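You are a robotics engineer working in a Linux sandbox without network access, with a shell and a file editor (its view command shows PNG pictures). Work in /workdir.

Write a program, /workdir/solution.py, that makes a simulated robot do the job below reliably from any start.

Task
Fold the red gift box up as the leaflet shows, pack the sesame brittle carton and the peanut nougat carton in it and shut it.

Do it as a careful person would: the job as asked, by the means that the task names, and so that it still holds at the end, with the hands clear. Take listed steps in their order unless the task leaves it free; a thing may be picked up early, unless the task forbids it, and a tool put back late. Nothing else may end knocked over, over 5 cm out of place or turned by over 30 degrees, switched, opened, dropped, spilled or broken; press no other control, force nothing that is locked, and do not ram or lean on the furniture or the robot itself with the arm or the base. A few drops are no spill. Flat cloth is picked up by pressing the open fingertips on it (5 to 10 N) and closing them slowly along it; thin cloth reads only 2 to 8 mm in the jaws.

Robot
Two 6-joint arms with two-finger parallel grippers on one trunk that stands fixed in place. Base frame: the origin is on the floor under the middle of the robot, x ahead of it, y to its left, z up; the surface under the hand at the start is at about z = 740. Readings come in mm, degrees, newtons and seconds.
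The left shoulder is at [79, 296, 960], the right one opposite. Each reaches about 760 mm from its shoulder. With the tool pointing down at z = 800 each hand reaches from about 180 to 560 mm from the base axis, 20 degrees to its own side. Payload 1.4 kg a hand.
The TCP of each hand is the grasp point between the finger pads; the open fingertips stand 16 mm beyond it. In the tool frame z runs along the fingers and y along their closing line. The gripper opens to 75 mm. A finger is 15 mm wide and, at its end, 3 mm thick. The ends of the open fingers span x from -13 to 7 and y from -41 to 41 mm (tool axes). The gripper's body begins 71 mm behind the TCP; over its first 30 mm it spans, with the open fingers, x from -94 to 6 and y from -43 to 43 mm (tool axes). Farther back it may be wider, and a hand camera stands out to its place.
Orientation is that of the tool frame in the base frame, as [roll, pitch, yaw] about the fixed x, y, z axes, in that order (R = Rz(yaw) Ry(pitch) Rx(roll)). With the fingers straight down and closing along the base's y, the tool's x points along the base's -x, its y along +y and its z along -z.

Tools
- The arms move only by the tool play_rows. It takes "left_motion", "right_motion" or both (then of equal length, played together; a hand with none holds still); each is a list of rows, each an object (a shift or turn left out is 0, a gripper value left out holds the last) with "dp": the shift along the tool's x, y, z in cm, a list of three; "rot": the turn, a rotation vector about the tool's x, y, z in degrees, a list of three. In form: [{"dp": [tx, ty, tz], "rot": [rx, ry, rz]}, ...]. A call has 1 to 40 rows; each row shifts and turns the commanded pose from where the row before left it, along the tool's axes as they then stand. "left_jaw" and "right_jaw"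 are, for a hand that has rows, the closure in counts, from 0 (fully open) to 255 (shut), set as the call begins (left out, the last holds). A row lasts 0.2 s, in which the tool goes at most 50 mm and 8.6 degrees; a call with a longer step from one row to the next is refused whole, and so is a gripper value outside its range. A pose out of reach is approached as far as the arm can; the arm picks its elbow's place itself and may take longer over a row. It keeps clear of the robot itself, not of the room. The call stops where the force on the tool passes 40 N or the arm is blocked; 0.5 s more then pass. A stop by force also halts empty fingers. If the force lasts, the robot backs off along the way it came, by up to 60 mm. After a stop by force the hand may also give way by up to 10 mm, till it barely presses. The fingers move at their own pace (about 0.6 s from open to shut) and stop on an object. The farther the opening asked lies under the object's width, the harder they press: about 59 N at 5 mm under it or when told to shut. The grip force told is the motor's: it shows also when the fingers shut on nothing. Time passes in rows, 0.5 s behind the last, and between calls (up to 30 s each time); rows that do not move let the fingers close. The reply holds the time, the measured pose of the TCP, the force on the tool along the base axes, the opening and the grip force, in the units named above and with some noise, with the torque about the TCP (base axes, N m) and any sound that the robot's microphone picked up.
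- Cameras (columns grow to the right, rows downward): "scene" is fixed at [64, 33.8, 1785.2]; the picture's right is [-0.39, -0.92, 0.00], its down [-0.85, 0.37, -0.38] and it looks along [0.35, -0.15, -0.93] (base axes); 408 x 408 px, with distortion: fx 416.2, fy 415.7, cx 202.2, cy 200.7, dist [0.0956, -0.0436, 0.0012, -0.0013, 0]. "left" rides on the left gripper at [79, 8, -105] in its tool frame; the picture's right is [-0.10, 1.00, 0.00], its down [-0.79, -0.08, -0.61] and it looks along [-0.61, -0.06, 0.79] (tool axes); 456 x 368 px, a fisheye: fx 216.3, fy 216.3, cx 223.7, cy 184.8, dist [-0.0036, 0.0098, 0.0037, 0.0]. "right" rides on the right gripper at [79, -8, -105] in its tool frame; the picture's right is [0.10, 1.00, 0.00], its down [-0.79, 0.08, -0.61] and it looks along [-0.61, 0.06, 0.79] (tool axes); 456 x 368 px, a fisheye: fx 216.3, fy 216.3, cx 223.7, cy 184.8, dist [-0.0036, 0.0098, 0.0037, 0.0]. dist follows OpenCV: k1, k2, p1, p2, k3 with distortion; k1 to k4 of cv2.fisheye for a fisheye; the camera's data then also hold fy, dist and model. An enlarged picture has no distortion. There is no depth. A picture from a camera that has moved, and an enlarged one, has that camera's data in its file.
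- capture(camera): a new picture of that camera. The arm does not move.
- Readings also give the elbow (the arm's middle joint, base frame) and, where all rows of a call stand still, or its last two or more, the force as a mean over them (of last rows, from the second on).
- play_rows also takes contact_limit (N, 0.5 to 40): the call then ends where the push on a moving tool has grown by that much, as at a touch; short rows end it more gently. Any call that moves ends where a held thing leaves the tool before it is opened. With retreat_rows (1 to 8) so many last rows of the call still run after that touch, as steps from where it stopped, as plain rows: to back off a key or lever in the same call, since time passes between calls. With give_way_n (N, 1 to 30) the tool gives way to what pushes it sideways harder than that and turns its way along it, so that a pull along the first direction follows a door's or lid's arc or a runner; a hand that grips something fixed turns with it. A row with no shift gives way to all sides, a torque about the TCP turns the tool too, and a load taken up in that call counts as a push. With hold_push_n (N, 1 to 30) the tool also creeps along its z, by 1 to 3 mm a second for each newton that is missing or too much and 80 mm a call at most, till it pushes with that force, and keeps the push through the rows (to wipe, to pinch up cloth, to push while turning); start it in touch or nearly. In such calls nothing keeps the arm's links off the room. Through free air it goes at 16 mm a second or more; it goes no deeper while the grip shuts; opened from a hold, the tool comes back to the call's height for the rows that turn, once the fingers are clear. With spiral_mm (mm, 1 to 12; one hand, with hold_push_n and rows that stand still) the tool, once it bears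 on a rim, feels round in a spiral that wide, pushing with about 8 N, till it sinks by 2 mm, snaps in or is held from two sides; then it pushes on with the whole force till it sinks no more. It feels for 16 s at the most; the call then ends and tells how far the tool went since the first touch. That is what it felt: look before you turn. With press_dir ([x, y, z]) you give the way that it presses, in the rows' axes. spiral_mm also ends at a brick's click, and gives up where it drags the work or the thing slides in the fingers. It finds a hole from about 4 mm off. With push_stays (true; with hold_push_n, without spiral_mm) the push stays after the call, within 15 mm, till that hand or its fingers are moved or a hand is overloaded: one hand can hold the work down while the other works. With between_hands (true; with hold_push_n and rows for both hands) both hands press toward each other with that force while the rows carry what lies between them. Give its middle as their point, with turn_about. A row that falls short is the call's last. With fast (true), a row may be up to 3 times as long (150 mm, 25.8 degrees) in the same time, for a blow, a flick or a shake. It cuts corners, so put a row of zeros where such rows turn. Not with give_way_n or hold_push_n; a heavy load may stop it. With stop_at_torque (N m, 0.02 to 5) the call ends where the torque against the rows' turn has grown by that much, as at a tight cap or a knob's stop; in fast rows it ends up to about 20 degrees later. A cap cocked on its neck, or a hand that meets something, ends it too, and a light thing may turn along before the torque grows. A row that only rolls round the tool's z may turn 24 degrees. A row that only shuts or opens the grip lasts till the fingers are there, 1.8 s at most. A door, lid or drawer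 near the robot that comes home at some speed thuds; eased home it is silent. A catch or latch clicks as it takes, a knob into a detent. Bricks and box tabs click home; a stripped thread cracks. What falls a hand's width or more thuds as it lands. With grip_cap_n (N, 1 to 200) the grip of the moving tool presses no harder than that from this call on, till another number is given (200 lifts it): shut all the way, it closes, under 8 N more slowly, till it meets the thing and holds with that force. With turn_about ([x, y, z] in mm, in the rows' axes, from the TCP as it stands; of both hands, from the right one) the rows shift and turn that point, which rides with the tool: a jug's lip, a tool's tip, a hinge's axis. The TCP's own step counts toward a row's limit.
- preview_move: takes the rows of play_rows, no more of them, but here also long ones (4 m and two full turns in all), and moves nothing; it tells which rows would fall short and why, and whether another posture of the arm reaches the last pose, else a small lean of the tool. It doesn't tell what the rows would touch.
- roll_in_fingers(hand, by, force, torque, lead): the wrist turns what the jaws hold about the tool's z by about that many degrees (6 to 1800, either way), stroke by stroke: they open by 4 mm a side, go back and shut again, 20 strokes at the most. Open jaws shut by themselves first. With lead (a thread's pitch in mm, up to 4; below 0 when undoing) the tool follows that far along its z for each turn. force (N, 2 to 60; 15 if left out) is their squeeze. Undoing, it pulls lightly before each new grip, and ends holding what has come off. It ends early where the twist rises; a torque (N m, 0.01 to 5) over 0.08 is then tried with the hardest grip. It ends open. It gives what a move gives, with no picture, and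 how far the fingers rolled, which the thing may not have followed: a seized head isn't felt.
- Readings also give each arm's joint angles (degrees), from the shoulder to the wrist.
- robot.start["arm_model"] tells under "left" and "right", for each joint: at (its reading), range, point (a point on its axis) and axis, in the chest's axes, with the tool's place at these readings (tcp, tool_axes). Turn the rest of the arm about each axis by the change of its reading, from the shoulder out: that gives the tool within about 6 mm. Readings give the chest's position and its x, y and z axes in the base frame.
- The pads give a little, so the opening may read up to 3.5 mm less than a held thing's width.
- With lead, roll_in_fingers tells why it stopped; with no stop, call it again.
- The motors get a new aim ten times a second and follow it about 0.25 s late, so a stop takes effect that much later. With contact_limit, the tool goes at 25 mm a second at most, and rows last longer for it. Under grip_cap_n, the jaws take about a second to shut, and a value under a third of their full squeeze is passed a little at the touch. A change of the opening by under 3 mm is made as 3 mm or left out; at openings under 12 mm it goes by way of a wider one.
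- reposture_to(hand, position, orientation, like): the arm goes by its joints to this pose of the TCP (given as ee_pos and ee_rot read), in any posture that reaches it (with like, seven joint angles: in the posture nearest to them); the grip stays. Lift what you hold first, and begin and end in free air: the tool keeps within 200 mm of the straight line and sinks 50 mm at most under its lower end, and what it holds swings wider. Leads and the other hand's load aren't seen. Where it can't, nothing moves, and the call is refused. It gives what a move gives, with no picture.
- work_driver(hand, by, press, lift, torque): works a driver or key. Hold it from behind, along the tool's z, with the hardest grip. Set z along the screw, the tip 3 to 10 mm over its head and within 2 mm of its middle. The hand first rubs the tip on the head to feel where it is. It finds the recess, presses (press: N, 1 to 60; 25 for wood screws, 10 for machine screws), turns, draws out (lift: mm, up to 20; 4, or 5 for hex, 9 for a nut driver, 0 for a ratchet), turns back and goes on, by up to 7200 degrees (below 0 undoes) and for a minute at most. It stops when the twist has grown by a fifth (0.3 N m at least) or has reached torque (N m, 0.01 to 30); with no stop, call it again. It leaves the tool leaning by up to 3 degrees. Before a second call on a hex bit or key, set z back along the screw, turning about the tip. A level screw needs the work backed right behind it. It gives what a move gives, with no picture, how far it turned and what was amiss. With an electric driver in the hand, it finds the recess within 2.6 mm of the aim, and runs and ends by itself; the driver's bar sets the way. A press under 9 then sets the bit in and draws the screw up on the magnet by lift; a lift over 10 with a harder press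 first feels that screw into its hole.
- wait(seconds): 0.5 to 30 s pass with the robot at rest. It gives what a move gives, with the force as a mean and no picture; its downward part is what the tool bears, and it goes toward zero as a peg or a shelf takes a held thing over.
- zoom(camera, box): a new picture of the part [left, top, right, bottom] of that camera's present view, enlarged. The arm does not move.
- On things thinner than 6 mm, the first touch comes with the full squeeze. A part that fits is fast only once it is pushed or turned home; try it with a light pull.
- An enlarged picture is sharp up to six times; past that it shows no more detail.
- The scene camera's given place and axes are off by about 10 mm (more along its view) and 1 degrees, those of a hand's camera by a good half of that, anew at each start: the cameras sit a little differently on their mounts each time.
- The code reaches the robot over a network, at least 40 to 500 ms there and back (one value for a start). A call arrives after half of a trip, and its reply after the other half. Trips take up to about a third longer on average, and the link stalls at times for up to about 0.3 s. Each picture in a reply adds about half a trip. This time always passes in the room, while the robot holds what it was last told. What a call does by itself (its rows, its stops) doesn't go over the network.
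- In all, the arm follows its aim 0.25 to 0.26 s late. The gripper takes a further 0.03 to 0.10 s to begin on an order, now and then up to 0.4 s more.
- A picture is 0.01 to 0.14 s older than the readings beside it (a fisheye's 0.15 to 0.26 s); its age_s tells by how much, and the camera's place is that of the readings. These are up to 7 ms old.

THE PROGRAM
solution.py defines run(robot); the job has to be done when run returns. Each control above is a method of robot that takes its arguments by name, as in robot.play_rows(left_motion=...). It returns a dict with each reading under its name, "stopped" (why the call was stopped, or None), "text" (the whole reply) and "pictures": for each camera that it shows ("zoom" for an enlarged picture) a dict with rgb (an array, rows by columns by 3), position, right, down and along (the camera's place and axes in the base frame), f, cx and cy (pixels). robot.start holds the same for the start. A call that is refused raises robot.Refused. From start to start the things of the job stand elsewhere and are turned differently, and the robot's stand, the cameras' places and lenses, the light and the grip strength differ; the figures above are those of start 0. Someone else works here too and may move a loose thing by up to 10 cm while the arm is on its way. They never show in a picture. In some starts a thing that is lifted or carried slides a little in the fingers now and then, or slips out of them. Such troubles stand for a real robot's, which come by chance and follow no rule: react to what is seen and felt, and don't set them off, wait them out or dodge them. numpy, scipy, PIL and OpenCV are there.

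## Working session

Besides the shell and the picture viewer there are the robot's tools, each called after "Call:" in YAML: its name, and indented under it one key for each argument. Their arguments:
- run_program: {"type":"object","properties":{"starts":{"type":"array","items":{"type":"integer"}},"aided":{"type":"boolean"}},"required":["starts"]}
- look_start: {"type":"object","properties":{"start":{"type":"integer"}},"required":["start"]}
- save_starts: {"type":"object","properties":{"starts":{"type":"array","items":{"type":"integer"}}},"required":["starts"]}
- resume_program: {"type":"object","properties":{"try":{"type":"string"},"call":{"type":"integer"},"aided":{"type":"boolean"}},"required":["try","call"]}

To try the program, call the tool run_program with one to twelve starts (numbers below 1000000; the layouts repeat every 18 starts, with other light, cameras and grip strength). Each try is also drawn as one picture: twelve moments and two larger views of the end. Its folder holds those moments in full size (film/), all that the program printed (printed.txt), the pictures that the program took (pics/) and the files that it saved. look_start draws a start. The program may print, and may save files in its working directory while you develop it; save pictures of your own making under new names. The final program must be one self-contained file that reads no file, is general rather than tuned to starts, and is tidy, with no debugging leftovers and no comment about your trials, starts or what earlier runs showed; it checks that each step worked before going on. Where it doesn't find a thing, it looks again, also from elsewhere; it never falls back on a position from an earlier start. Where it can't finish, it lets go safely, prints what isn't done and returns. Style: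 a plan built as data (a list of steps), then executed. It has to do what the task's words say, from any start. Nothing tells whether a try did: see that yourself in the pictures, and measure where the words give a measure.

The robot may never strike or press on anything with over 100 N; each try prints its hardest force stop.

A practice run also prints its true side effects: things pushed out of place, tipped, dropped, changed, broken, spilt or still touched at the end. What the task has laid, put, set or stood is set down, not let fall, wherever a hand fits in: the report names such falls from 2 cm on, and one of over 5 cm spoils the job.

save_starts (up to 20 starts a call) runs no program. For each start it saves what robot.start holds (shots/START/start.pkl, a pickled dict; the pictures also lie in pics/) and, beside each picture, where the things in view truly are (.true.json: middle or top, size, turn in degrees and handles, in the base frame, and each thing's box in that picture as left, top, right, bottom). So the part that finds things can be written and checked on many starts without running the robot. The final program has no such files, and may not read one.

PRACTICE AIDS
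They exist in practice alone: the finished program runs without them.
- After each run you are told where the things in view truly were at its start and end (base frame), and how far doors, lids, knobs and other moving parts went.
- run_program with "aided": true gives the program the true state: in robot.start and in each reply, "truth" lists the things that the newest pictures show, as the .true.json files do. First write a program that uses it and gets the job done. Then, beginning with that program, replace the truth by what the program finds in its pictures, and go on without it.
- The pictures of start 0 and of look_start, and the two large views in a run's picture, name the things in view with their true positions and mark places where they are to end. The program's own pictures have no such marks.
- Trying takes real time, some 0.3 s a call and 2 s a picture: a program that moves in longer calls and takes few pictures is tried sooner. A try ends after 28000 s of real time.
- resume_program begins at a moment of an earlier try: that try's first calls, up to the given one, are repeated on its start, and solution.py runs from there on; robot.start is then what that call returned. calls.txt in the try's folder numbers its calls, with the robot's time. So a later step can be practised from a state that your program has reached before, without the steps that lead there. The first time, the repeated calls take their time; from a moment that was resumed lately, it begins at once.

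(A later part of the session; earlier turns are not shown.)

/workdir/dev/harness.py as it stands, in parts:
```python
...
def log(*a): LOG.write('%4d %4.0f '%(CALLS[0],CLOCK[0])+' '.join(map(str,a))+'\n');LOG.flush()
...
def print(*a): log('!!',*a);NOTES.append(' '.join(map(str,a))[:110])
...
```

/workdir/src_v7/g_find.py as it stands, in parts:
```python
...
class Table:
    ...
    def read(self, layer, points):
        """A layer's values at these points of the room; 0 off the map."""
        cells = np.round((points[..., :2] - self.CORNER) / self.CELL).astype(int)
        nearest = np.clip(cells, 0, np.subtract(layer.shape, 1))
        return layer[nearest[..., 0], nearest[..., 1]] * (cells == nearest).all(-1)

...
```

```bash
cd /workdir && awk '/STEP 2 /,/STEP 4 /' runs/087_start3001/log.txt | grep -v "watch:\|make_way\|drag:" | cut -c1-170 | tail -82; echo; awk '/STEP 19 /,/END/' runs/087_start3003/log.txt | cut -c1-170
```

```text
 160  245 STEP 2 lift a wing
 161  250   mv lift_wing:1687  r[170 100 100] d[ 2 -1 -2] F[-1  1  2] o74.5  
 163  255   mv prise:1661<lift_wing:1688  r[ 94 178  53] d[ 0  0 -3] F[ 3 -1  0] o65.5  
 164  255   look check_unmoved:1276<prise:1662 r 0.99 [371.4 -21.1 234.1]  
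 165  257   mv prise:1664<lift_wing:1688  r[ 94 178  11] d[ 0 -1 -2] F[ 1 -2  2] o65.5  
 166  259   mv prise:1666<lift_wing:1688  r[ 94 179   4] d[ 0 -3  0] F[-2 -2 11] o65.5  
 167  260   mv prise:1668<lift_wing:1688  r[ 94 179   4] d[ 1 -3  0] F[ 1 -2 11] o51.5 g4  
 168  262   mv prise:1670<lift_wing:1688  r[ 94 175   3] d[ 2 -2 -2] F[-3  1 13] o50.7  
 169  263   mv prise:1671<lift_wing:1688  r[ 94 175   3] d[ 4 -2 -2] F[-1  2 10] o47.2 g6  
 170  265   mv prise:1676<lift_wing:1688  r[ 92 175   9] d[ 3 -1 -3] F[-1  1 13] o34.7  
 171  267   mv prise:1677<lift_wing:1688  r[105 175  12] d[8 0 1] F[-1  1  6] o74.5  
 172  269   mv prise:1678<lift_wing:1688  r[107 175  93] d[-1 -2  1] F[-3  1  0] o74.5  
 173  271   mv lift_wing:1689  r[170 100 100] d[ 2 -2  1] F[-4  3 -1] o74.5  
 178  277   look  lr 1.00 [370.9 -20.5 233.2]  
 183  280   look find_box:1286 lr 1.00 [370.8 -20.6 233.2]  
 183  280 !! again lift a wing
 184  285   mv lift_wing:1687  r[170 100 100] d[ 1 -1 -2] F[ 0 -1  0] o74.5  
 186  290   mv prise:1661<lift_wing:1688  r[ 94 178  53] d[ 0  2 -2] F[ 4 -1  0] o65.5  
 187  290   look check_unmoved:1276<prise:1662 r 0.99 [371.7 -22.5 233. ]  
 188  292   mv prise:1664<lift_wing:1688  r[ 94 178  11] d[1 0 0] F[-1 -1  1] o65.5  
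 189  294   mv prise:1666<lift_wing:1688  r[ 93 179   4] d[ 2 -2 -1] F[-1  0 10] o65.5  
 190  296   mv prise:1668<lift_wing:1688  r[ 93 179   4] d[ 2 -2 -1] F[ 2 -3 10] o51.5 g5  
 191  297   mv prise:1670<lift_wing:1688  r[ 95 177   3] d[ 2 -2 -2] F[-3  1 13] o50.7 g2  
 192  298   mv prise:1671<lift_wing:1688  r[ 95 177   3] d[ 3 -3 -2] F[-4  2 10] o47.6 g4  
 193  300   mv prise:1676<lift_wing:1688  r[ 93 177   9] d[ 1 -3 -4] F[2 1 9] o27.3  
 194  302   mv prise:1677<lift_wing:1688  r[106 177  12] d[ 9 -1  1] F[-1 -1  8] o74.9  
 195  304   mv prise:1678<lift_wing:1688  r[107 177  93] d[-1  1 -1] F[-4  2  0] o74.9  
 196  306   mv lift_wing:1689  r[170 100 100] d[-1 -2  1] F[-3  1  0] o74.9  
 201  312   look  lr 0.99 [369.8 -23.2 232.5]  
 206  315   look find_box:1286 lr 1.00 [369.6 -23.3 232.4]  
 206  315 !! again lift a wing
 207  320   mv lift_wing:1687  r[170 100 100] d[ 0 -2 -2] F[-1  0  1] o74.9  
 209  325   mv prise:1661<lift_wing:1688  r[ 94 178  53] d[-2 -1  0] F[ 3 -1  0] o65.9  
 210  325   look check_unmoved:1276<prise:1662 r 0.99 [370.6 -25.1 232.4]  
 211  327   mv prise:1664<lift_wing:1688  r[ 94 178  11] d[ 1 -1 -1] F[ 0 -1  1] o65.9  
 212  329   mv prise:1666<lift_wing:1688  r[ 93 179   4] d[ 0 -2  0] F[-1  0 10] o65.9  
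 213  330   mv prise:1668<lift_wing:1688  r[ 93 179   4] d[ 1 -2  0] F[-1  0 10] o51.5 g4  
 214  332   mv prise:1670<lift_wing:1688  r[ 95 176   3] d[ 3 -1 -2] F[-2  2 10] o51.1 g2  
 215  334   mv prise:1671<lift_wing:1688  r[ 95 176   3] d[ 3 -2 -1] F[-1  3 10] o47.6 g2  
 216  335   mv prise:1676<lift_wing:1688  r[ 92 176   9] d[ 4 -2 -2] F[ 4  0 15] o44.9 g7  
 217  336   mv prise:1676<lift_wing:1688  r[ 88 176  14] d[ 4 -1 -2] F[ 6  0 15] o44.9 g7  
 218  337   mv prise:1676<lift_wing:1688  r[ 85 176  18] d[ 3 -1 -1] F[ 6  0 14] o44.9 g7  
 219  339   mv prise:1677<lift_wing:1688  r[ 97 176  27] d[1 0 0] F[-4  1  5] o74.5  
 220  342   mv prise:1678<lift_wing:1688  r[107 176  93] d[-1 -2  0] F[-4  1 -1] o74.9  
 221  344   mv lift_wing:1689  r[170 100 100] d[-1  0  2] F[-3  2  0] o74.9  
 226  351   look  lr 1.00 [369.7 -23.9 232.3]  rw=13
 226  351 STEP 3 lift the front wall
 228  357   mv prise:1661<lift_front_wall:1684  r[-29 -82  51] d[ 0 -2 -3] F[3 1 0] o74.9  
 229  357   look check_unmoved:1276<prise:1662 r 0.99 [371.2 -24.2 232.4]  rw=13
 230  359   mv prise:1664<lift_front_wall:1684  r[-29 -82   9] d[ 0 -1 -1] F[-1  0  2] o74.9  
 231  361   mv prise:1666<lift_front_wall:1684  r[-28 -80   2] d[-1 -1 -1] F[-2 -1 10] o74.9  
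 232  362   mv prise:1668<lift_front_wall:1684  r[-28 -80   2] d[ 0 -1 -1] F[-1 -1 10] o60.1  
 233  364   mv prise:1670<lift_front_wall:1684  r[-29 -82   2] d[ 1 -2 -2] F[ 1  3 19] o60.1  
 234  366   mv prise:1671<lift_front_wall:1684  r[-29 -82   2] d[ 2 -3 -2] F[ 1  2 19] o56.9 g5  
 235  367   mv prise:1676<lift_front_wall:1684  r[-29 -80   8] d[ 1  0 -4] F[-1 -1 14] o40.6  
 236  369   mv prise:1677<lift_front_wall:1684  r[-29 -89  10] d[ 1 -7  0] F[-3 -1  8] o74.9  
 237  372   mv prise:1678<lift_front_wall:1684  r[-29 -90  91] d[ 2 -1 -2] F[ 1  0 -2] o74.9  
 242  377   look  lr 1.00 [368.4 -23.4 232.3]  rw=13
 247  380   look find_box:1286 lr 1.00 [368.  -24.1 232.2]  rw=13
 247  380 !! again lift the front wall
 249  387   mv prise:1661<lift_front_wall:1684  r[-29 -82  51] d[1 2 1] F[4 0 0] o74.9  
 250  387   look check_unmoved:1276<prise:1662 r 1.00 [370.6 -23.3 232.4]  rw=13
 251  388   mv prise:1664<lift_front_wall:1684  r[-29 -82   9] d[1 1 1] F[ 0 -1  3] o74.9  
 252  390   mv prise:1666<lift_front_wall:1684  r[-30 -83   2] d[6 1 0] F[ 0  2 12] o74.9  
 253  392   mv prise:1668<lift_front_wall:1684  r[-30 -83   2] d[ 7 -1 -1] F[ 0  0 10] o60.1 g2  
 254  393   mv prise:1670<lift_front_wall:1684  r[-23 -83   2] d[ 1 -2 -2] F[-3  2 18] o60.1  
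 255  395   mv prise:1671<lift_front_wall:1684  r[-23 -83   2] d[ 1 -3 -2] F[-3  1 16] o56.9 g6  
 256  397   mv prise:1676<lift_front_wall:1684  r[-23 -81   8] d[ 1 -5 -2] F[ 1 -2 18] o54.2 g7  
 257  398   mv prise:1676<lift_front_wall:1684  r[-23 -78  14] d[ 1 -4 -3] F[ 2 -1 17] o53.8 g7  
 258  399   mv prise:1676<lift_front_wall:1684  r[-23 -74  20] d[ 1 -3 -3] F[ 1 -3 18] o53.8 g7  
 259  400   mv prise:1676<lift_front_wall:1684  r[-23 -70  24] d[ 1 -3 -3] F[ 2 -4 16] o53.8 g7  
 260  402   mv prise:1677<lift_front_wall:1684  r[-23 -76  32] d[ 1 -2 -2] F[-2  2  7] o74.5  
 261  407   mv prise:1678<lift_front_wall:1684  r[-23 -91  91] d[ 3  1 -3] F[ 3  1 -1] o74.9  
 266  412   look  lr 1.00 [367.7 -22.2 232.4]  front=21 rw=14
 266  412 STEP 4 lift the back wall

 530 1116 STEP 19 lead the wings into the box
 531 1125   mv enter_wings:1923  l[-84  66 129] d[ 1 -1 -1] F[1 3 0] o50.5 r[ 84  66 129] d[-2 -1 -2] F[-1  4  0] o49.8  
 532 1129   mv enter_wings:1926  l[-54  -3  79] d[ 0 -3  0] F[1 2 1] o49.7 r[54 -3 79] d[ 0 -2  0] F[-1  2  0] o49.8  
 533 1134   mv enter_wings:1927  l[-66  -3  79] d[2 2 2] F[2 2 0] o49.7 r[66 -3 79] d[-1  1  1] F[-2  2  0] o49.9  
 534 1137   mv enter_wings:1928  l[-154   10  100] d[0 1 2] F[1 3 0] o49.6 r[154  10 100] d[-1  1  0] F[-1  3 -1] o49.8  
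 535 1143   mv watch:1238  l[-150  -40  150] d[1 1 2] F[1 2 0] o74.6 r[150 -40 150] d[0 1 2] F[-1  1  0] o74.8  
 539 1145   look  lr 0.95 [349.3  -5.4 271.6]  lid=41 tuck=72
 539 1145 STEP 20 shut the lid
 540 1150   mv make_way:1195<shut_lid:1938  l[-267  -42  190] d[-1 -2 -2] F[ 0 -3 -2] o74.6  
 541 1153   mv shut_lid:1940  r[ 21   2 148] d[ 0 -2 -1] F[ 5 -6 -1] o52.8  
 542 1156   mv shut_lid:1941  r[ 21 -30 102] d[-1  1  2] F[-2  3  1] o52.9  
 543 1157   mv grip:1935<shut_lid:1943  r[ 21 -28 101] d[ 0 -1  1] F[-3  2 -1] o49.0  
 544 1159   mv grip:1935<shut_lid:1943  r[ 21 -26  99] d[ 0 -3  0] F[-3  1  0] o44.0  
 545 1160   mv grip:1935<shut_lid:1943  r[ 21 -23  98] d[ 1 -4 -1] F[-2  1  0] o40.0  
 546 1162   mv grip:1935<shut_lid:1943  r[ 21 -21  97] d[ 1 -5 -2] F[-2  1  1] o35.0  
 547 1163   mv grip:1935<shut_lid:1943  r[ 21 -18  97] d[ 1 -6 -3] F[-1  0 -1] o30.7  
 548 1164   mv grip:1935<shut_lid:1943  r[ 21 -15  97] d[ 1 -5 -3] F[-2  1 -1] o26.1  
 549 1166   mv grip:1935<shut_lid:1945  r[ 21 -20  87] d[ 2 -3 -2] F[ 0 -1  2] o25.9  
 550 1168   mv grip:1935<shut_lid:1945  r[ 21 -22  76] d[ 1 -1 -1] F[ 1 -2  2] o25.6  
 551 1169   mv grip:1935<shut_lid:1945  r[ 21 -27  76] d[ 1  1 -1] F[-1  3  1] o33.9  
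 552 1172   mv shut_lid:1947  r[ 21 -27  76] d[ 0 -1 -2] F[0 0 0] o41.6 g5  
 553 1174   mv shut_lid:1948  r[ 11 -34  87] d[ 8 -1 -2] F[ 4 -3  2] o39.9  
 554 1177   mv shut_lid:1949  r[ 11 -39  61] d[ 8  0 11] F[ 2 -2 10] o41.2 g10  
 555 1179   mv shut_lid:1950  r[ 11 -39 111] d[0 1 1] F[ 0  0 -1] o42.7  
 556 1182   mv watch:1238  l[-150  -40  150] d[0 0 2] F[1 1 0] o74.6 r[150 -40 150] d[-1  1  0] F[-1  2  1] o74.7  
 560 1184   look  lr 0.90 [340.3  -6.9 269.5]  lid=77 tuck=93
 561 1187   mv watch:1238<find_box:1283  l[-150  -40  150] d[ 0  0 -1] F[0 0 1] o74.6 r[150 -40 150] d[-1  1  2] F[1 2 1] o74.7  
 565 1189   look find_box:1286 lr 0.95 [340.8  -8.2 269.2]  lid=76 tuck=93 lw=98 rw=101
 565 1189 !! again shut the lid
 566 1195   mv make_way:1195<shut_lid:1938  l[-268  -44  190] d[ 0 -1 -2] F[ 1 -3 -1] o74.6  
 567 1198   mv shut_lid:1940  r[ 21 -30  78] d[ 3 -1  0] F[ 3 -2  0] o44.7  
 568 1201   mv shut_lid:1941  r[ 21 -26  94] d[ 2  0 -1] F[ 1 -1 -2] o44.7  
 569 1203   mv grip:1935<shut_lid:1943  r[ 21 -28 101] d[1 0 0] F[-1  2  0] o48.7  
 570 1204   mv grip:1935<shut_lid:1943  r[ 21 -26  99] d[ 1 -1 -1] F[-2  2  1] o43.7  
 571 1206   mv grip:1935<shut_lid:1943  r[ 21 -23  98] d[ 1 -2 -2] F[-2  2  0] o39.7  
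 572 1207   mv grip:1935<shut_lid:1943  r[ 21 -21  97] d[ 2 -2 -3] F[-3  1  0] o35.8  
 573 1208   mv grip:1935<shut_lid:1943  r[ 21 -18  97] d[ 3 -5 -5] F[-2  1  0] o30.7  
 574 1210   mv grip:1935<shut_lid:1943  r[ 21 -15  97] d[ 3 -4 -4] F[-2  1 -1] o25.7  
 575 1211   mv grip:1935<shut_lid:1945  r[ 21 -20  87] d[ 4 -4 -6] F[0 0 1] o25.7  
 576 1212   mv grip:1935<shut_lid:1945  r[ 21 -22  76] d[ 4 -4 -6] F[1 1 1] o25.7  
 577 1214   mv grip:1935<shut_lid:1945  r[ 21 -27  76] d[ 2 -3 -4] F[-1  1 -1] o33.7  
 578 1215   mv shut_lid:1947  r[ 21 -27  76] d[ 2 -4 -5] F[0 1 0] o41.6  
 579 1218   mv shut_lid:1948  r[ 11 -34  87] d[ 1 -2 -4] F[ 3 -4  0] o41.7  
 580 1221   mv shut_lid:1949  r[ 11 -39  61] d[ 2 -5 -3] F[1 0 4] o41.7  
 581 1222   mv shut_lid:1950  r[ 11 -39 111] d[-2 -1  0] F[ 0 -1 -2] o41.7  
 582 1226   mv watch:1238  l[-150  -40  150] d[1 0 2] F[0 2 1] o74.6 r[150 -40 150] d[ 0 -1  2] F[-1  2  0] o74.7  
 586 1228   look  lr 0.95 [339.6  -4.2 268.8]  lw=101 rw=105
 586 1228 END True 20
```

```bash
cd /workdir && grep -h "carton " runs/087_start3004/log.txt | cut -c1-170 | head -30; echo; grep -h '!!' runs/08[0-7]_*/log.txt | sed 's/^ *[0-9]* *[0-9]* //' | cut -c1-110 | sort | uniq -c | sort -rn | head -30
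```

```text
  45   70   carton find_carton:1303<survey:1221 sesame 14 (array([451.9, 134.8,  91.9]), np.float64(18.0)) None
  45   70   carton find_carton:1303<survey:1221 peanut 14 (array([356.5, 184.4,  95.3]), np.float64(18.0)) None
  54   90   carton take:1387<park:1484 peanut 1 (array([355. , 183. ,  94.3]), np.float64(18.0)) None
  56   92   carton take:1387<park:1484 peanut 1 (array([356. , 182.1,  94.2]), np.float64(18.0)) None
  67  113   carton find_carton:1303<set_down:1424 peanut 1 (array([ 322.7,  296.8, -180.9]), np.float64(18.0)) None
  77  133   carton take:1387<park:1484 sesame 1 (array([449.4, 131.9,  89.9]), np.float64(18.0)) None
  79  135   carton take:1387<park:1484 sesame 1 (array([449.8, 132.7,  89.9]), np.float64(18.0)) None
  90  157   carton find_carton:1303<set_down:1424 sesame 1 (array([490.7, 249.5, 180. ]), np.float64(18.0)) None
 533 1040   carton take:1387<pack:1865 sesame 1 (array([ 490.1,  249.8, -179.6]), np.float64(18.0)) None
 535 1042   carton take:1387<pack:1865 sesame 1 (array([ 490.5,  249.8, -179.5]), np.float64(18.0)) None
 548 1071   carton find_carton:1303<set_down:1424 sesame 1 (array([387.4, -15.8,  87. ]), np.float64(18.0)) None
 557 1088   carton take:1387<pack:1865 peanut 1 (array([ 322.1,  298.7, -179.5]), np.float64(18.0)) None
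 559 1090   carton take:1387<pack:1865 peanut 1 (array([ 321.3,  298.8, -179.3]), np.float64(18.0)) None
 572 1118   carton find_carton:1303<set_down:1424 peanut 1 (array([337. , -17.8,  88.2]), np.float64(18.0)) None

      8 !! again lift the front wall
      7 !! again shut the lid
      5 !! raise the back wall: a move fell short (out of reach)
      5 !! lift the front wall: a move fell short (out of reach)
      4 !! roll the left inner wall in: Setback('the tabs did not click')
      4 !! again roll the left inner wall in
      4 !! again raise the back wall
      4 !! again lift a wing
      1 !! roll the left inner wall in: Setback('a move fell short (out of reach)')
      1 !! lift the back wall: a move fell short (stopped in row 6 (right hand): the force on the tool passed its limi
      1 !! lift a wing: Setback('a move fell short (stopped in row 1 (right hand): the force on the tool passed its li
      1 !! again raise the front wall
      1 !! again lift the back wall
```

```bash
cd /workdir && cat src/a_head.py src/b_blank.py src/d_arm.py
```

```text
"""Folds the red gift box from its flat blank, packs the two cartons and shuts the lid.

Lengths are in mm and angles in degrees. The box frame has its origin in the middle of the box's floor,
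on the table, with y toward the lid and z up.
"""
from collections import Counter, namedtuple
from functools import cached_property, partial
from itertools import combinations, product

import cv2
import numpy as np
from scipy.spatial.transform import Rotation

HANDS = ('left', 'right')
TABLE = 740.0
UP = np.array([0.0, 0.0, 1.0])


class Setback(Exception):
    """Something did not go as planned; the step may be tried again."""


def vec(*parts):
    return np.hstack(parts).astype(float)


def unit(v):
    return v / (np.linalg.norm(v, axis=-1, keepdims=True) + 1e-12)


def turn(axis, degrees):
    x, y, z = axis
    k = np.array([[0, -z, y], [z, 0, -x], [-y, x, 0]])
    a = np.radians(degrees)
    return np.eye(3) + np.sin(a) * k + (1 - np.cos(a)) * k @ k


def matrix(rotvec):
    return turn(unit(np.asarray(rotvec, float)), np.linalg.norm(rotvec))


def rotvec(rot):
    return np.degrees(Rotation.from_matrix(rot).as_rotvec())


def wrap(angle, period=360):
    return (angle + period / 2) % period - period / 2


def cos(degrees):
    return np.cos(np.radians(degrees))


def sin(degrees):
    return np.sin(np.radians(degrees))


def tool(heading, lean_x=0.0, lean_y=0.0):
    """Fingers down with the camera toward heading, then the wrist leaned toward x and y."""
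    return matrix([-lean_y, lean_x, 0]) @ turn(UP, heading) @ np.diag([1.0, -1.0, -1.0])


# ---------------------------------------------------------------- the blank

CARD = 1.6


def blank_panels():
    """name: (parent, point on its crease, axis of its crease, outline), on the flat blank."""
    def rect(x0, x1, y0, y1):
        return [(x0, y0), (x1, y0), (x1, y1), (x0, y1)]

    def mirrored(points, sx, sy=1):
        return [(sx * x, sy * y) for x, y in points]

    ear = [(76, 55.9), (121, 55.9), (124.9, 59.8), (124.9, 94), (100.4, 108.3), (76, 110)]
    wing = [(70, 113.2), (77, 114.2), (86, 118), (94.4, 124.2), (103, 133.2), (119.7, 157.5), (119.7, 194), (70, 211.8)]
    tuck = [(66, 216.4), (66, 247.5), (64.2, 255.6), (59.3, 262.8), (52.3, 267.6), (44, 269.3)]
    inner = [(141, -51.2), (197, -48.2), (197, 48.2), (141, 51.2)]
    panels = {'floor': (None, None, None, rect(-78, 78, -53.5, 53.5)),
              'front': ('floor', (0, -53.5), (-1, 0), rect(-76, 76, -111.8, -53.5)),
              'back': ('floor', (0, 53.5), (1, 0), rect(-76, 76, 53.5, 111.6)),
              'lid': ('back', (0, 111.6), (1, 0), rect(-70.3, 70.3, 111.6, 216.4)),
              'tuck': ('lid', (0, 216.4), (1, 0), tuck + mirrored(tuck[::-1], -1))}
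    for side, s in (('left', -1), ('right', 1)):
        axis = (0, -s)
        panels[side + ' outer'] = ('floor', (s * 78, 0), axis, mirrored(rect(78, 136.2, -54.3, 54.3), s))
        panels[side + ' top'] = (side + ' outer', (s * 136.2, 0), axis, mirrored(rect(136.2, 141, -51.3, 51.3), s))
        panels[side + ' inner'] = (side + ' top', (s * 141, 0), axis, mirrored(inner, s))
        panels[side + ' front ear'] = ('front', (s * 76, 0), axis, mirrored(ear, s, -1))
        panels[side + ' back ear'] = ('back', (s * 76, 0), axis, mirrored(ear, s))
        panels[side + ' wing'] = ('lid', (s * 70, 0), axis, mirrored(wing, s))
    return panels


def anticlockwise(points):
    p = np.array(points, float)
    q = np.roll(p, -1, 0)
    return p if (p[:, 0] * q[:, 1] - p[:, 1] * q[:, 0]).sum() > 0 else p[::-1]


def within(outline, points):
    """Which points lie within a convex outline that runs anticlockwise."""
    side = np.roll(outline, -1, 0) - outline
    out = np.c_[side[:, 1], -side[:, 0]]
    return (points @ out.T - (outline * out).sum(1)).max(1) <= 0


PANELS = blank_panels()
NAMES = list(PANELS)
FOLDS = NAMES[1:]
FOLD_RANGES = np.array([{'lid': (-70, 100), 'ear': (-35, 110), 'outer': (-12, 94), 'top': (-8, 96)}.get(fold.split()[-1], (-12, 110))
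                        for fold in FOLDS])
OUTLINES = [anticlockwise(PANELS[name][3]) for name in NAMES]


def carried_by():
    """1 where the panel (row) moves with the fold (column)."""
    table = np.zeros((len(NAMES), len(FOLDS)))
    for row, name in enumerate(NAMES):
        while name != 'floor':
            table[row, FOLDS.index(name)] = 1
            name = PANELS[name][0]
    return table


def edge_samples(gap=4.0):
    """Rows of panel number, place and direction along all straight edges of the blank."""
    rows = []
    for i, outline in enumerate(OUTLINES):
        for a, b in zip(outline, np.roll(outline, -1, 0)):
            length, d = np.linalg.norm(b - a), unit(b - a)
            count = max(1, int((length - 3) / gap))
            for u in (np.arange(count) + 0.5) / count:
                p = a + d * (1.5 + u * (length - 3))
                notch = NAMES[i] == 'front' and p[1] < -111 and abs(p[0]) < 13
                tab = abs(p[0]) > 196 and 16 < abs(p[1]) < 41
                if not notch and not tab:
                    rows.append((i, *p, *d))
    return np.array(rows)


def ring(corners, gap=16.0):
    """An outline with points at most gap apart, so that it bends with a lens."""
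    return np.vstack([np.linspace(a, b, int(np.linalg.norm(b - a) / gap) + 1, endpoint=False)
                      for a, b in zip(corners, np.roll(corners, -1, 0))])


CARRIED = carried_by()
EDGES = edge_samples()
RINGS = [ring(outline) for outline in OUTLINES]


class Shape:
    """The blank in the box frame with its creases at the given angles."""

    def __init__(self, angles):
        self.rot, self.shift, self.pivot, self.axis = [np.eye(3)], [np.zeros(3)], [], []
        for name, angle in zip(FOLDS, angles):
            parent, at, axis, _ = PANELS[name]
            rot, shift = self.rot[NAMES.index(parent)], self.shift[NAMES.index(parent)]
            at, axis = vec(at, CARD / 2), vec(axis, 0)
            fold = turn(axis, angle)
            self.rot.append(rot @ fold)
            self.shift.append(shift + rot @ (at - fold @ at))
            self.pivot.append(shift + rot @ at)
            self.axis.append(rot @ axis)
        self.rot, self.shift, self.pivot, self.axis = map(np.array, (self.rot, self.shift, self.pivot, self.axis))

    def place(self, name, point):
        """Where a point of the flat blank has got to with its panel."""
        i = NAMES.index(name)
        return self.rot[i] @ vec(point) + self.shift[i]

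    def normal(self, name):
        """The way that a panel's inner face looks."""
        return self.rot[NAMES.index(name)][:, 2]

    def rings(self):
        return [points @ rot[:, :2].T + shift + rot[:, 2] * CARD / 2
                for points, rot, shift in zip(RINGS, self.rot, self.shift)]

    def first_hit(self, origin, rays):
        """How far along each ray the nearest panel is (inf for none)."""
        best = np.full(len(rays), np.inf)
        for outline, rot, shift in zip(OUTLINES, self.rot, self.shift):
            o, d = (origin - shift) @ rot, rays @ rot
            far = (CARD / 2 - o[2]) / np.where(np.abs(d[:, 2]) < 1e-9, 1e-9, d[:, 2])
            best = np.where(within(outline, o[:2] + far[:, None] * d[:, :2]) & (far > 0) & (far < best), far, best)
        return best


# ---------------------------------------------------------------- the arms

TIP = np.array([1.0, 0.0, 16.0])                            # end of the shut fingers, in the tool frame
STIFFNESS = np.radians([80, 80, 80, 10, 10, 10]) * 1000     # N mm for each degree that a joint trails
STICTION = np.array([0.28, 0.85, 0.45, 0.52, 0.57, 0.42])   # degrees by which a moving joint trails
BACKLASH = np.array([0.18, 0.05, 0.03, 0.08, 0.06, 0.04])
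SAG = np.array([0.0, 0.054, 0.138, 0.2, 0.6, 0.0]) / 1000   # degrees unseen by the motor, for each N mm
FINGER_BACK = ring(np.array([(6.5, -62), (6.5, 16), (-4, 16), (-14, 2), (-30, -18), (-48, -34), (-65, -43), (-90, -50)]), 2)
FINGER_THICKNESS = np.interp(-FINGER_BACK[:, 1], [-16, 0, 15, 35, 55, 70], [3, 5.5, 8, 15, 23, 24])
HOUSING = np.array([(85, 0, -121, 22), *product([-44], [0], (-110, -150, -190), [20]),     # balls: x, y, z and radius
                    *product((-88, -44, 1), (-37, 0, 37), (-68, -95), [0])])
TRUNK_FRONT, TRUNK_HEIGHTS = 157, (790, 858)                # the part of the robot that stands out toward the table
# What a start changes: joint offsets, shift and tilt of the arm's base, shift and tilt of the camera.
ARM_ERROR = vec(np.zeros(9), -0.15, -0.9, np.zeros(7))
ARM_SPREAD = vec(1, 1, 1, 4, 1.5, 2.5, [15] * 3, 0.3, 0.3, 0.1, [8] * 3, [0.6] * 3)


def fingers(opening, sides=(-1, 1)):
    """Points all round the fingers, in the tool frame."""
    return np.vstack([np.c_[FINGER_BACK[:, 0], side * (opening / 2 + thick), FINGER_BACK[:, 1]]
                      for side in sides for thick in (0 * FINGER_THICKNESS, FINGER_THICKNESS)])


class Arm:
    """One arm's kinematics, as its motors read them and as they truly are."""
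    JOINTS = [0, 1, 3, 4, 5, 6]

    def __init__(self, model, chest, axes):
        axes = np.array(axes, float).T
        self.zero = np.array(model['at'])[self.JOINTS]
        self.range = np.array(model['range'])[self.JOINTS] + [1.0, -1.0]
        self.points = np.array(model['point'])[self.JOINTS] @ axes.T + chest
        self.axes = unit(np.array(model['axis'])[self.JOINTS] @ axes.T)
        self.tcp = axes @ model['tcp'] + chest
        self.tcp_rot = matrix(rotvec(axes @ np.array(model['tool_axes']).T))
        self.error = ARM_ERROR.copy()

    @property
    def limits(self):
        """The readings at which the joints are within their range, both as read and in truth."""
        return self.range - np.c_[np.minimum(self.error[:6], 0), np.maximum(self.error[:6], 0)]

    def chain(self, q):
        """The tool's place and axes, and a point and the axis of each joint."""
        rot, shift, points, axes = np.eye(3), np.zeros(3), [], []
        for axis, point, angle in zip(self.axes, self.points, q - self.zero):
            points.append(rot @ point + shift)
            axes.append(rot @ axis)
            step = turn(axis, angle)
            rot, shift = rot @ step, shift + rot @ (point - step @ point)
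        return rot @ self.tcp + shift, rot @ self.tcp_rot, np.array(points), np.array(axes)

    def sag(self, q):
        p, rot, points, axes = self.chain(q)
        masses = [((points[1] + points[2]) / 2, 1.3, 2), ((points[2] + points[3]) / 2, 1.0, 3), (points[4], 0.45, 4),
                  (points[5], 0.4, 5), (p + rot @ vec(-22, 0, -111), 0.85, 6)]
        torque = np.zeros(6)
        for centre, mass, joints in masses:
            torque[:joints] -= 9.81 * mass * np.cross(axes[:joints], centre - points[:joints])[:, 2]
        return SAG * torque

    def base(self):
        rot = matrix(self.error[9:12])
        return rot, self.points[0] - rot @ self.points[0] + self.error[6:9]

    def true_chain(self, q, lead=0.0):
        """Like chain, but in truth, for readings q of joints that last moved the way of lead."""
        p, rot, points, axes = self.chain(q + self.error[:6] + self.sag(q) - BACKLASH * lead)
        tilt, shift = self.base()
        return tilt @ p + shift, tilt @ rot, points @ tilt.T + shift, axes @ tilt.T

    def solve(self, p, rot, point, q):
        """The readings, searched from q, at which a point of the tool truly is at p and the tool has these axes.

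        Also returns whether the pose is reached; at a joint's limit the axes may be a little off.
        """
        tilt, shift = self.base()
        p, rot, bias = tilt.T @ (p - shift), tilt.T @ rot, self.error[:6] + self.sag(q)
        low, high = self.limits.T
        for lever in [200] * 25 + [15] * 10:
            at, now, points, axes = self.chain(q + bias)
            at = at + now @ point
            miss = vec(p - at, lever * np.radians(rotvec(rot @ now.T)))
            jac = np.vstack([np.cross(axes, at - points).T, lever * axes.T])
            free = np.ones(6, bool)
            for _ in range(2):
                step = np.linalg.solve((jac * free).T @ (jac * free) + lever / 8 * np.eye(6), (jac * free).T @ miss)
                free &= np.where(step > 0, q < high, q > low)
            q = np.clip(q + np.degrees(step * min(1, 0.4 / (np.abs(step).max() + 1e-9))), low, high)
            if np.abs(miss).max() < 0.05:
                break
        reached = np.linalg.norm(miss[:3]) < 2 and np.degrees(np.linalg.norm(miss[3:]) / lever) < 12
        return np.clip(q + bias - self.error[:6] - self.sag(q), low, high), reached

    def ease(self, q, opening):
        """How far a posture keeps from the joints' limits, a straight elbow and the trunk; below 0 it is too near."""
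        p, rot, _, _ = self.chain(q)
        balls = np.vstack([HOUSING, np.pad(fingers(opening), ((0, 0), (0, 1)))])
        x, _, z = (p + balls[:, :3] @ rot.T).T
        outside = np.c_[x - TRUNK_FRONT, np.maximum(TRUNK_HEIGHTS[0] - z, z - TRUNK_HEIGHTS[1])]
        gap = (np.linalg.norm(np.maximum(outside, 0), axis=1) - balls[:, 3]).min()
        return min(np.minimum(q - self.limits[:, 0], self.limits[:, 1] - q).min() - 4, (q[2] - 35) / 2, (gap - 18) / 2)
```

```bash
cd /workdir && python3 - <<'E'
import glob,re,numpy as np
n=0
for f in sorted(glob.glob('runs/0[5-9]*/log.txt')):
    last={};prev=None;n+=1
    for l in open(f):
        m=re.search(r'carton (\S+) (sesame|peanut) \d+ \(array\(\[([^\]]*)\]',l)
        if m:
            p=np.array(m.group(3).split(','),float);k=m.group(2)
            if k in last and 'set_down' not in m.group(1):
                d=np.linalg.norm((p-last[k])[:2])
                if d>18: print(f,k,m.group(1),last[k],p,round(d))
            last[k]=p
        elif re.search(r'carton take\S* \w+ \d+ None',l): print(f,l[:120].rstrip())
        if 'has moved' in l or 'slipped' in l or 'lie still' in l or 'not where' in l: print(f,l[:140].rstrip())
print(n)
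E
grep -l "again shut" runs/08*/log.txt; grep -l "again lift the front" runs/08[4-7]*/log.txt
```

```text
runs/072_start5/log.txt  705 1284   carton take:1298<clear:1369 peanut 1 None ([362.0, 4.0, 751.0], 100.0, 0)
runs/072_start5/log.txt  705 1284 !! shut the lid: the peanut nougat carton is not where it was
runs/072_start8/log.txt peanut find_carton:1231<clear:1366 [ 419.   103.2 -177.4] [592.3 208.7 117.5] 203
runs/075_start4/log.txt sesame check_cartons:1267<clear:1415 [276.7 453.9 150.2] [277.7 482.2 151.8] 28
runs/075_start4/log.txt sesame find_carton:1255<check_cartons:1270 [278.7 492.  156.2] [276.6 463.3 145. ] 29
runs/075_start4/log.txt sesame check_cartons:1267<clear:1415 [276.6 463.3 145. ] [274.7 484.4 147.4] 21
runs/078_start11/log.txt peanut check_cartons:1286<clear:1448 [ 372.  -496.6  180.8] [ 367.5 -529.5  151.6] 33
runs/078_start11/log.txt peanut take:1361<pack:1820 [ 363.7 -524.4  170.4] [ 367.  -498.2  179.6] 26
runs/079_start37/log.txt sesame check_cartons:1309<clear:1465 [288.6 297.2 179.9] [236.7 329.5 128.9] 61
runs/079_start37/log.txt sesame find_carton:1298<check_cartons:1312 [236.7 329.5 128.9] [286.8 297.2 179.1] 60
runs/079_start49/log.txt sesame find_carton:1298<check_cartons:1312 [419.1 -32.6 175.5] [387.2  -0.4  91.1] 45
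runs/079_start50/log.txt peanut check_cartons:1309<clear:1465 [532.2 290.3  89.8] [570.8 279.8 211.1] 40
runs/079_start50/log.txt peanut find_carton:1298<check_cartons:1312 [570.8 279.8 211.1] [532.3 292.8  89.5] 41
runs/079_start50/log.txt peanut check_cartons:1309<clear:1465 [532.3 292.8  89.5] [568.2 281.9 213.9] 38
runs/079_start50/log.txt peanut find_carton:1298<check_cartons:1312 [568.2 281.9 213.9] [532.3 292.   89.3] 37
runs/079_start50/log.txt peanut check_cartons:1309<clear:1465 [532.3 292.   89.3] [569.7 273.1 201.2] 42
runs/079_start50/log.txt peanut find_carton:1298<check_cartons:1312 [569.7 273.1 201.2] [533.  292.5  89.3] 42
runs/079_start50/log.txt peanut check_cartons:1309<clear:1465 [533.  292.5  89.3] [566.  282.2 216.3] 35
runs/079_start50/log.txt peanut find_carton:1298<check_cartons:1312 [568.8 277.2 207.7] [532.3 291.   89.4] 39
runs/079_start50/log.txt peanut check_cartons:1309<clear:1465 [532.3 291.   89.4] [569.  279.2 211.8] 39
runs/079_start50/log.txt peanut find_carton:1298<check_cartons:1312 [569.  279.2 211.8] [533.2 291.2  88.8] 38
runs/079_start53/log.txt sesame find_carton:1298<check_cartons:1312 [425.  -37.8 175.5] [393.2  -6.   88. ] 45
runs/080_start300011/log.txt sesame check_cartons:1314<clear:1470 [490.  248.1 179.7] [461.4 248.2 180.6] 29
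runs/080_start300011/log.txt sesame check_cartons:1314<clear:1470 [461.4 248.2 180.6] [470.1 281.8 -95.8] 35
runs/080_start300011/log.txt sesame find_carton:1303<check_cartons:1317 [470.1 281.8 -95.8] [ 489.8  249.5 -179.3] 38
121
runs/080_start400019/log.txt
runs/082_start400019/log.txt
runs/087_start3003/log.txt
runs/084_start1018/log.txt
runs/085_start2008/log.txt
runs/087_start3001/log.txt
```

```bash
cd /workdir && ls dev; cat dev/shove.py; ls dev/*drop* dev/*slip* 2>/dev/null; grep -n "def parking" -A75 src/i_bench.py | sed -n 26,75p
```

```text
armfit.py
armfit2.py
armfit3.py
armfit4.py
b1.py
bound.pkl
chk.py
clear.py
col.py
dev.py
dry.py
dry2.sh
dry3.py
dry4.py
dry5.py
e1.py
e2.py
e3.py
e4.py
e5.py
e6.py
e7.py
e8.py
e9.py
f1.py
f2.py
f3.py
f4.py
f5.py
f6.py
fitbody.py
fitbody2.py
fitbody3.py
g1.py
g2.py
g3.py
g4.py
g5.py
g6.py
g7.py
g8.py
h1.py
h2.py
h3.py
h4.py
h5.py
harness.py
i1.py
i2.py
i3.py
i4.py
i5.py
i6.py
j1.py
j2.py
j3.py
j4.py
jo.py
k1.py
k2.py
k3.py
k4.py
kin.py
lib0.py
lib1.py
m1.py
n1.py
ot.py
p1.py
pl.py
plan.py
pr.py
prev.py
probe.py
runs.sh
s1.py
s2.py
s3.py
s4.py
shove.py
t_find.py
t_find2.py
tb.py
topv.py
vis.py
vt.py

def _sh(job):
    goal=job.belief.pose+vec(35,-30 if job.belief.pose[1]>0 else 40,8);job.shove(goal);job.belief.mean[Belief.BOX]=goal;job.watch();job.look(drift=10)
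AFTER={'lead the wings into the box':_sh}
297-            pose = poses[np.argmax(np.where(fit, merit, -np.inf))]
298-            way = next((way for way in ways if self.ease_at(pose, *way) > 3), None)
299-            if way and self.ways_to_pack(pose, 3):
300-                return *way, pose
301-            fit &= (np.abs(poses - pose) > 20).any(1)
302-        return None
303-
304-    def moves_off(self, name, taken):
305-        """The moves that get a carton off these cells: one, or two by way of the middle, which both hands reach."""
306-        start = self.cartons[name][0]
307-        direct = self.parking(name, start, taken)
308-        if direct:
309-            return [direct]
310-        halfway = self.parking(name, start, self.table.layer(self.panels(5)) | self.table.aside)
311-        onward = halfway and self.parking(name, halfway[2], taken)
312-        return [halfway, onward] if onward else []
313-
314-    def clear(self, needed, wanted):
315-        """Puts the cartons off the cells that are needed now and, where there is room, off those wanted later."""
316-        self.check_cartons()
317-        for name in sorted(self.cartons.keys() - self.packed, key=lambda name: -abs(self.cartons[name][0][1])):
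318-            pose, size = self.cartons[name]
319-            under = self.table.layer(placed(cuboid(size), pose))
320-            must_go = (under & needed).any() or not self.ways_to_pack(pose)
321-            moves = self.moves_off(name, needed | wanted) if must_go or (under & wanted).any() else []
322-            if must_go and not moves:
323-                moves = self.moves_off(name, needed)
324-                if not moves:
325-                    raise Setback(f'there is no room for the {name} carton')
326-            for move in moves:
327-                self.park(name, *move)
328-
329-    def park(self, name, hand, lean, pose):
330-        size, down = self.take(name, hand, lean, pose), self.grasp(hand, pose, 9, lean)
331-        self.carry(name, size, [shifted(down, z=CARRY_HEIGHT - 9)])
332-        self.set_down(name, size, down, [shifted(down, z=100)])
333-        self.go({hand: [BESIDE_BOX]}, MIDDLE)
334-        self.watch()
335-        self.look(drift=4)
336-
337-    # ------------------------------------------------------------ the box's place
338-
339-    def work_pose(self, place):
340-        """The box's pose at a place, as far as the table has room."""
341-        outline = np.vstack(placed(place.shape.rings(), vec(0, 0, place.yaw)))
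342-        farthest = self.table.back - outline[:, 0].max() - 12
343-        return vec(max(self.table.front + place.inset, min(place.x, farthest)), 0, place.yaw)
344-
345-    def work_room(self, place, pose):
346-        """The cells that the box and the hands need at a place, with the box at this pose."""
```

```bash
cd /workdir && cat src/g_find.py | sed -n 60,330p
```

```text
def match_box(belief, shots, drift):
    """Brings the believed box onto the red in these shots; returns the share of its outline that then fits."""
    belief.put_in_room(shots)
    silhouette = Silhouette(shots, 'box')
    expected = belief.mean[belief.BLANK].copy()
    spread = vec(drift, drift, drift / 2.5, np.sqrt(np.diag(belief.cov)[belief.ANGLES]))
    doubtful = np.flatnonzero(spread[3:] > 4) + 3

    def score(state):
        surprise = np.log1p(((state - expected) / spread) ** 2).sum()
        surprise += 5 * np.abs(state[3:] - np.clip(state[3:], *FOLD_RANGES.T)).sum()
        return silhouette.score(Shape(state[3:]).rings(), state[:3]) - 40 * surprise

    steps = np.zeros(len(expected))
    steps[:3], steps[doubtful] = (6, 6, 3), 8
    state = climb(score, expected, steps, 2)[1]
    for i in doubtful:
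        trials = [vec(state[:i], angle, state[i + 1:]) for angle in range(*FOLD_RANGES[i - 3], 8)]
        state = max([state] + trials, key=score)
    for pair in combinations(np.flatnonzero(spread[3:] > 15), 2):
        if CARRIED[pair[1] + 1, pair[0]]:
            trials = np.tile(state, (100, 1))
            trials[:, np.add(pair, 3)] = list(product(*(np.linspace(*FOLD_RANGES[i], 10) for i in pair)))
            state = max((climb(score, trial, steps * (spread > 15), 2) for trial in [state] + sorted(trials, key=score)[-3:]),
                        key=lambda found: found[0])[1]
    belief.mean[belief.BLANK] = climb(score, state, steps, 4)[1]
    belief.loosen(max(drift, np.linalg.norm(belief.pose - expected[:3]) / 3))
    return np.mean([belief.fit(shot) for shot in shots])


class Table:
    """A map of the table top: where it is, where it is free, and from where to where it is clear ahead."""
    CELL = 4.0
    CORNER = np.array([40.0, -560.0])

    def __init__(self, shots):
        cells = np.moveaxis(np.indices((185, 280)), 0, -1)
        points = np.dstack([self.CORNER + cells * self.CELL, np.full(cells.shape[:2], TABLE)])
        bare, covered, other = np.zeros((3, *cells.shape[:2]), 'u1')
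        for shot in shots:
            pixels, colours = shot.project(points), shot.colours
            seen, plain = shot.shows(pixels), sample((colours['table'] | colours['box']).astype('u1'), pixels)
            bare += seen & plain
            covered += seen & (plain == 0) & (sample(shot.dark, pixels) == 0)
            other |= seen & sample(colours['other'].astype('u1'), pixels)
        covered = cv2.morphologyEx((2 * covered > bare).astype('u1'), cv2.MORPH_OPEN, np.ones((3, 3)))
        bare = cv2.morphologyEx(cv2.morphologyEx(np.sign(bare), cv2.MORPH_OPEN, np.ones((3, 3))), cv2.MORPH_CLOSE, np.ones((3, 3)))
        self.top = cv2.morphologyEx(bare, cv2.MORPH_CLOSE, np.ones((19, 19)))
        self.free, self.other = bare & (1 - (other | covered)), other
        self.x, self.aside = points[:, 0, 0], np.abs(points[0, :, 1]) > 130
        self.front = np.median(self.x[np.argmax(self.top[:, ~self.aside], 0)])

    @property
    def back(self):
        blocked = (self.free[:, ~self.aside] == 0) & (self.x > self.front + 330)[:, None] | (self.x == self.x[-1])[:, None]
        return np.percentile(self.x[np.argmax(blocked, 0)], 30)

    def make_free(self, pose, size):
        """Takes a carton off the map, and with it the table that it hid."""
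        near, around = (self.layer(placed(cuboid(size + [more, more, 0]), pose)) for more in (30, 90))
        self.free |= near | around & self.top & (1 - self.other)

    def read(self, layer, points):
        """A layer's values at these points of the room; 0 off the map."""
        cells = np.round((points[..., :2] - self.CORNER) / self.CELL).astype(int)
        nearest = np.clip(cells, 0, np.subtract(layer.shape, 1))
        return layer[nearest[..., 0], nearest[..., 1]] * (cells == nearest).all(-1)

    def layer(self, rings):
        """The cells within these outlines."""
        layer = np.zeros_like(self.free)
        for points in rings:
            cells = (points[:, :2] - self.CORNER) / self.CELL
            cv2.fillPoly(layer, [np.round(cells[:, ::-1] * 8).astype('i4')], 1, shift=3)
        return layer

    def clearance(self, taken):
        """How far each cell is from the nearest one that is taken."""
        return np.minimum(cv2.distanceTransform((taken == 0).astype('u1'), cv2.DIST_L2, 5), 250) * self.CELL


def cuboid(size):
    """The outlines of the top and the sides of a block that stands on the table."""
    foot = np.array([[1, 1, 0], [-1, 1, 0], [-1, -1, 0], [1, -1, 0]]) * size / 2
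    top = foot + size * UP
    return [ring(top, 40)] + [ring(np.array([foot[i - 1], foot[i], top[i], top[i - 1]]), 40) for i in range(4)]


def seek_carton(shots, name, table, screens):
    """The pose [x, y, yaw] of a carton and its size as it lies, or None."""
    poses = []
    for shot in shots:
        mask = cv2.morphologyEx(shot.colours[name].astype('u1'), cv2.MORPH_CLOSE, np.ones((3, 3)))
        _, labels, stats, _ = cv2.connectedComponentsWithStats(cv2.erode(mask, np.ones((3, 3))))
        for label in np.argsort(-stats[1:, cv2.CC_STAT_AREA])[:6] + 1:
            points = shot.on_level(np.argwhere(labels == label)[:, ::-1], TABLE + 14)[:, :2]
            if len(points) > 40 and table.read(table.top, points).mean() > 0.7:
                poses += [vec(points.mean(0) + shift * along, np.degrees(np.arctan2(along[1], along[0])))
                          for along in np.linalg.eigh(np.cov(points.T))[1].T for shift in (0, -42, 42)]
    if not poses:
        return None
    silhouette = Silhouette(shots, name, screens)
    flat, on_edge = CARTON, CARTON[[0, 2, 1]]
    score, pose = silhouette.best_pose(cuboid(flat), poses, 3, (8, 8, 8))
    other_score, other_pose = silhouette.best_pose(cuboid(on_edge), [pose], 1, (8, 8, 8))
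    pose, size = (other_pose, on_edge) if other_score > 1.05 * score else (pose, flat)
    score, pixels = silhouette.sums(cuboid(size), pose)
    return (pose, size) if score > max(0.45 * pixels, 150) else None
```

```bash
cd /workdir && python3 - <<'E'
import glob,re,numpy as np,collections
D=collections.defaultdict(list)
for f in sorted(glob.glob('runs/0[6-9]*/log.txt')):
    s=int(re.search(r'start(\d+)',f).group(1));t=open(f).read()
    if 'STEP 0' not in t: continue
    r=[]
    for k in('sesame','peanut'):
        m=re.search(r'carton find_carton:\d+<survey:\d+ %s \d+ \(array\(\[([^\]]*)\]'%k,t)
        r+=list(np.array(m.group(1).split(','),float)[:2]) if m else [np.nan]*2
    m=re.search(r'look learn_arms\S* \w+ [\d.]+ \[([^\]]*)\]',t)
    r+=list(np.array(m.group(1).split(),float)[:2]) if m else [np.nan]*2
    D[s%18].append((f,np.array(r)))
n=0
for k,v in sorted(D.items()):
    med=np.nanmedian([r for _,r in v],0);n+=len(v)
    for f,r in v:
        if np.nanmax(np.abs(r-med))>20: print(k,f,(r-med).round())
print(n)
E
```

```text
11 runs/075_start11/log.txt [ nan  nan  nan  nan  37. -39.]
98
```

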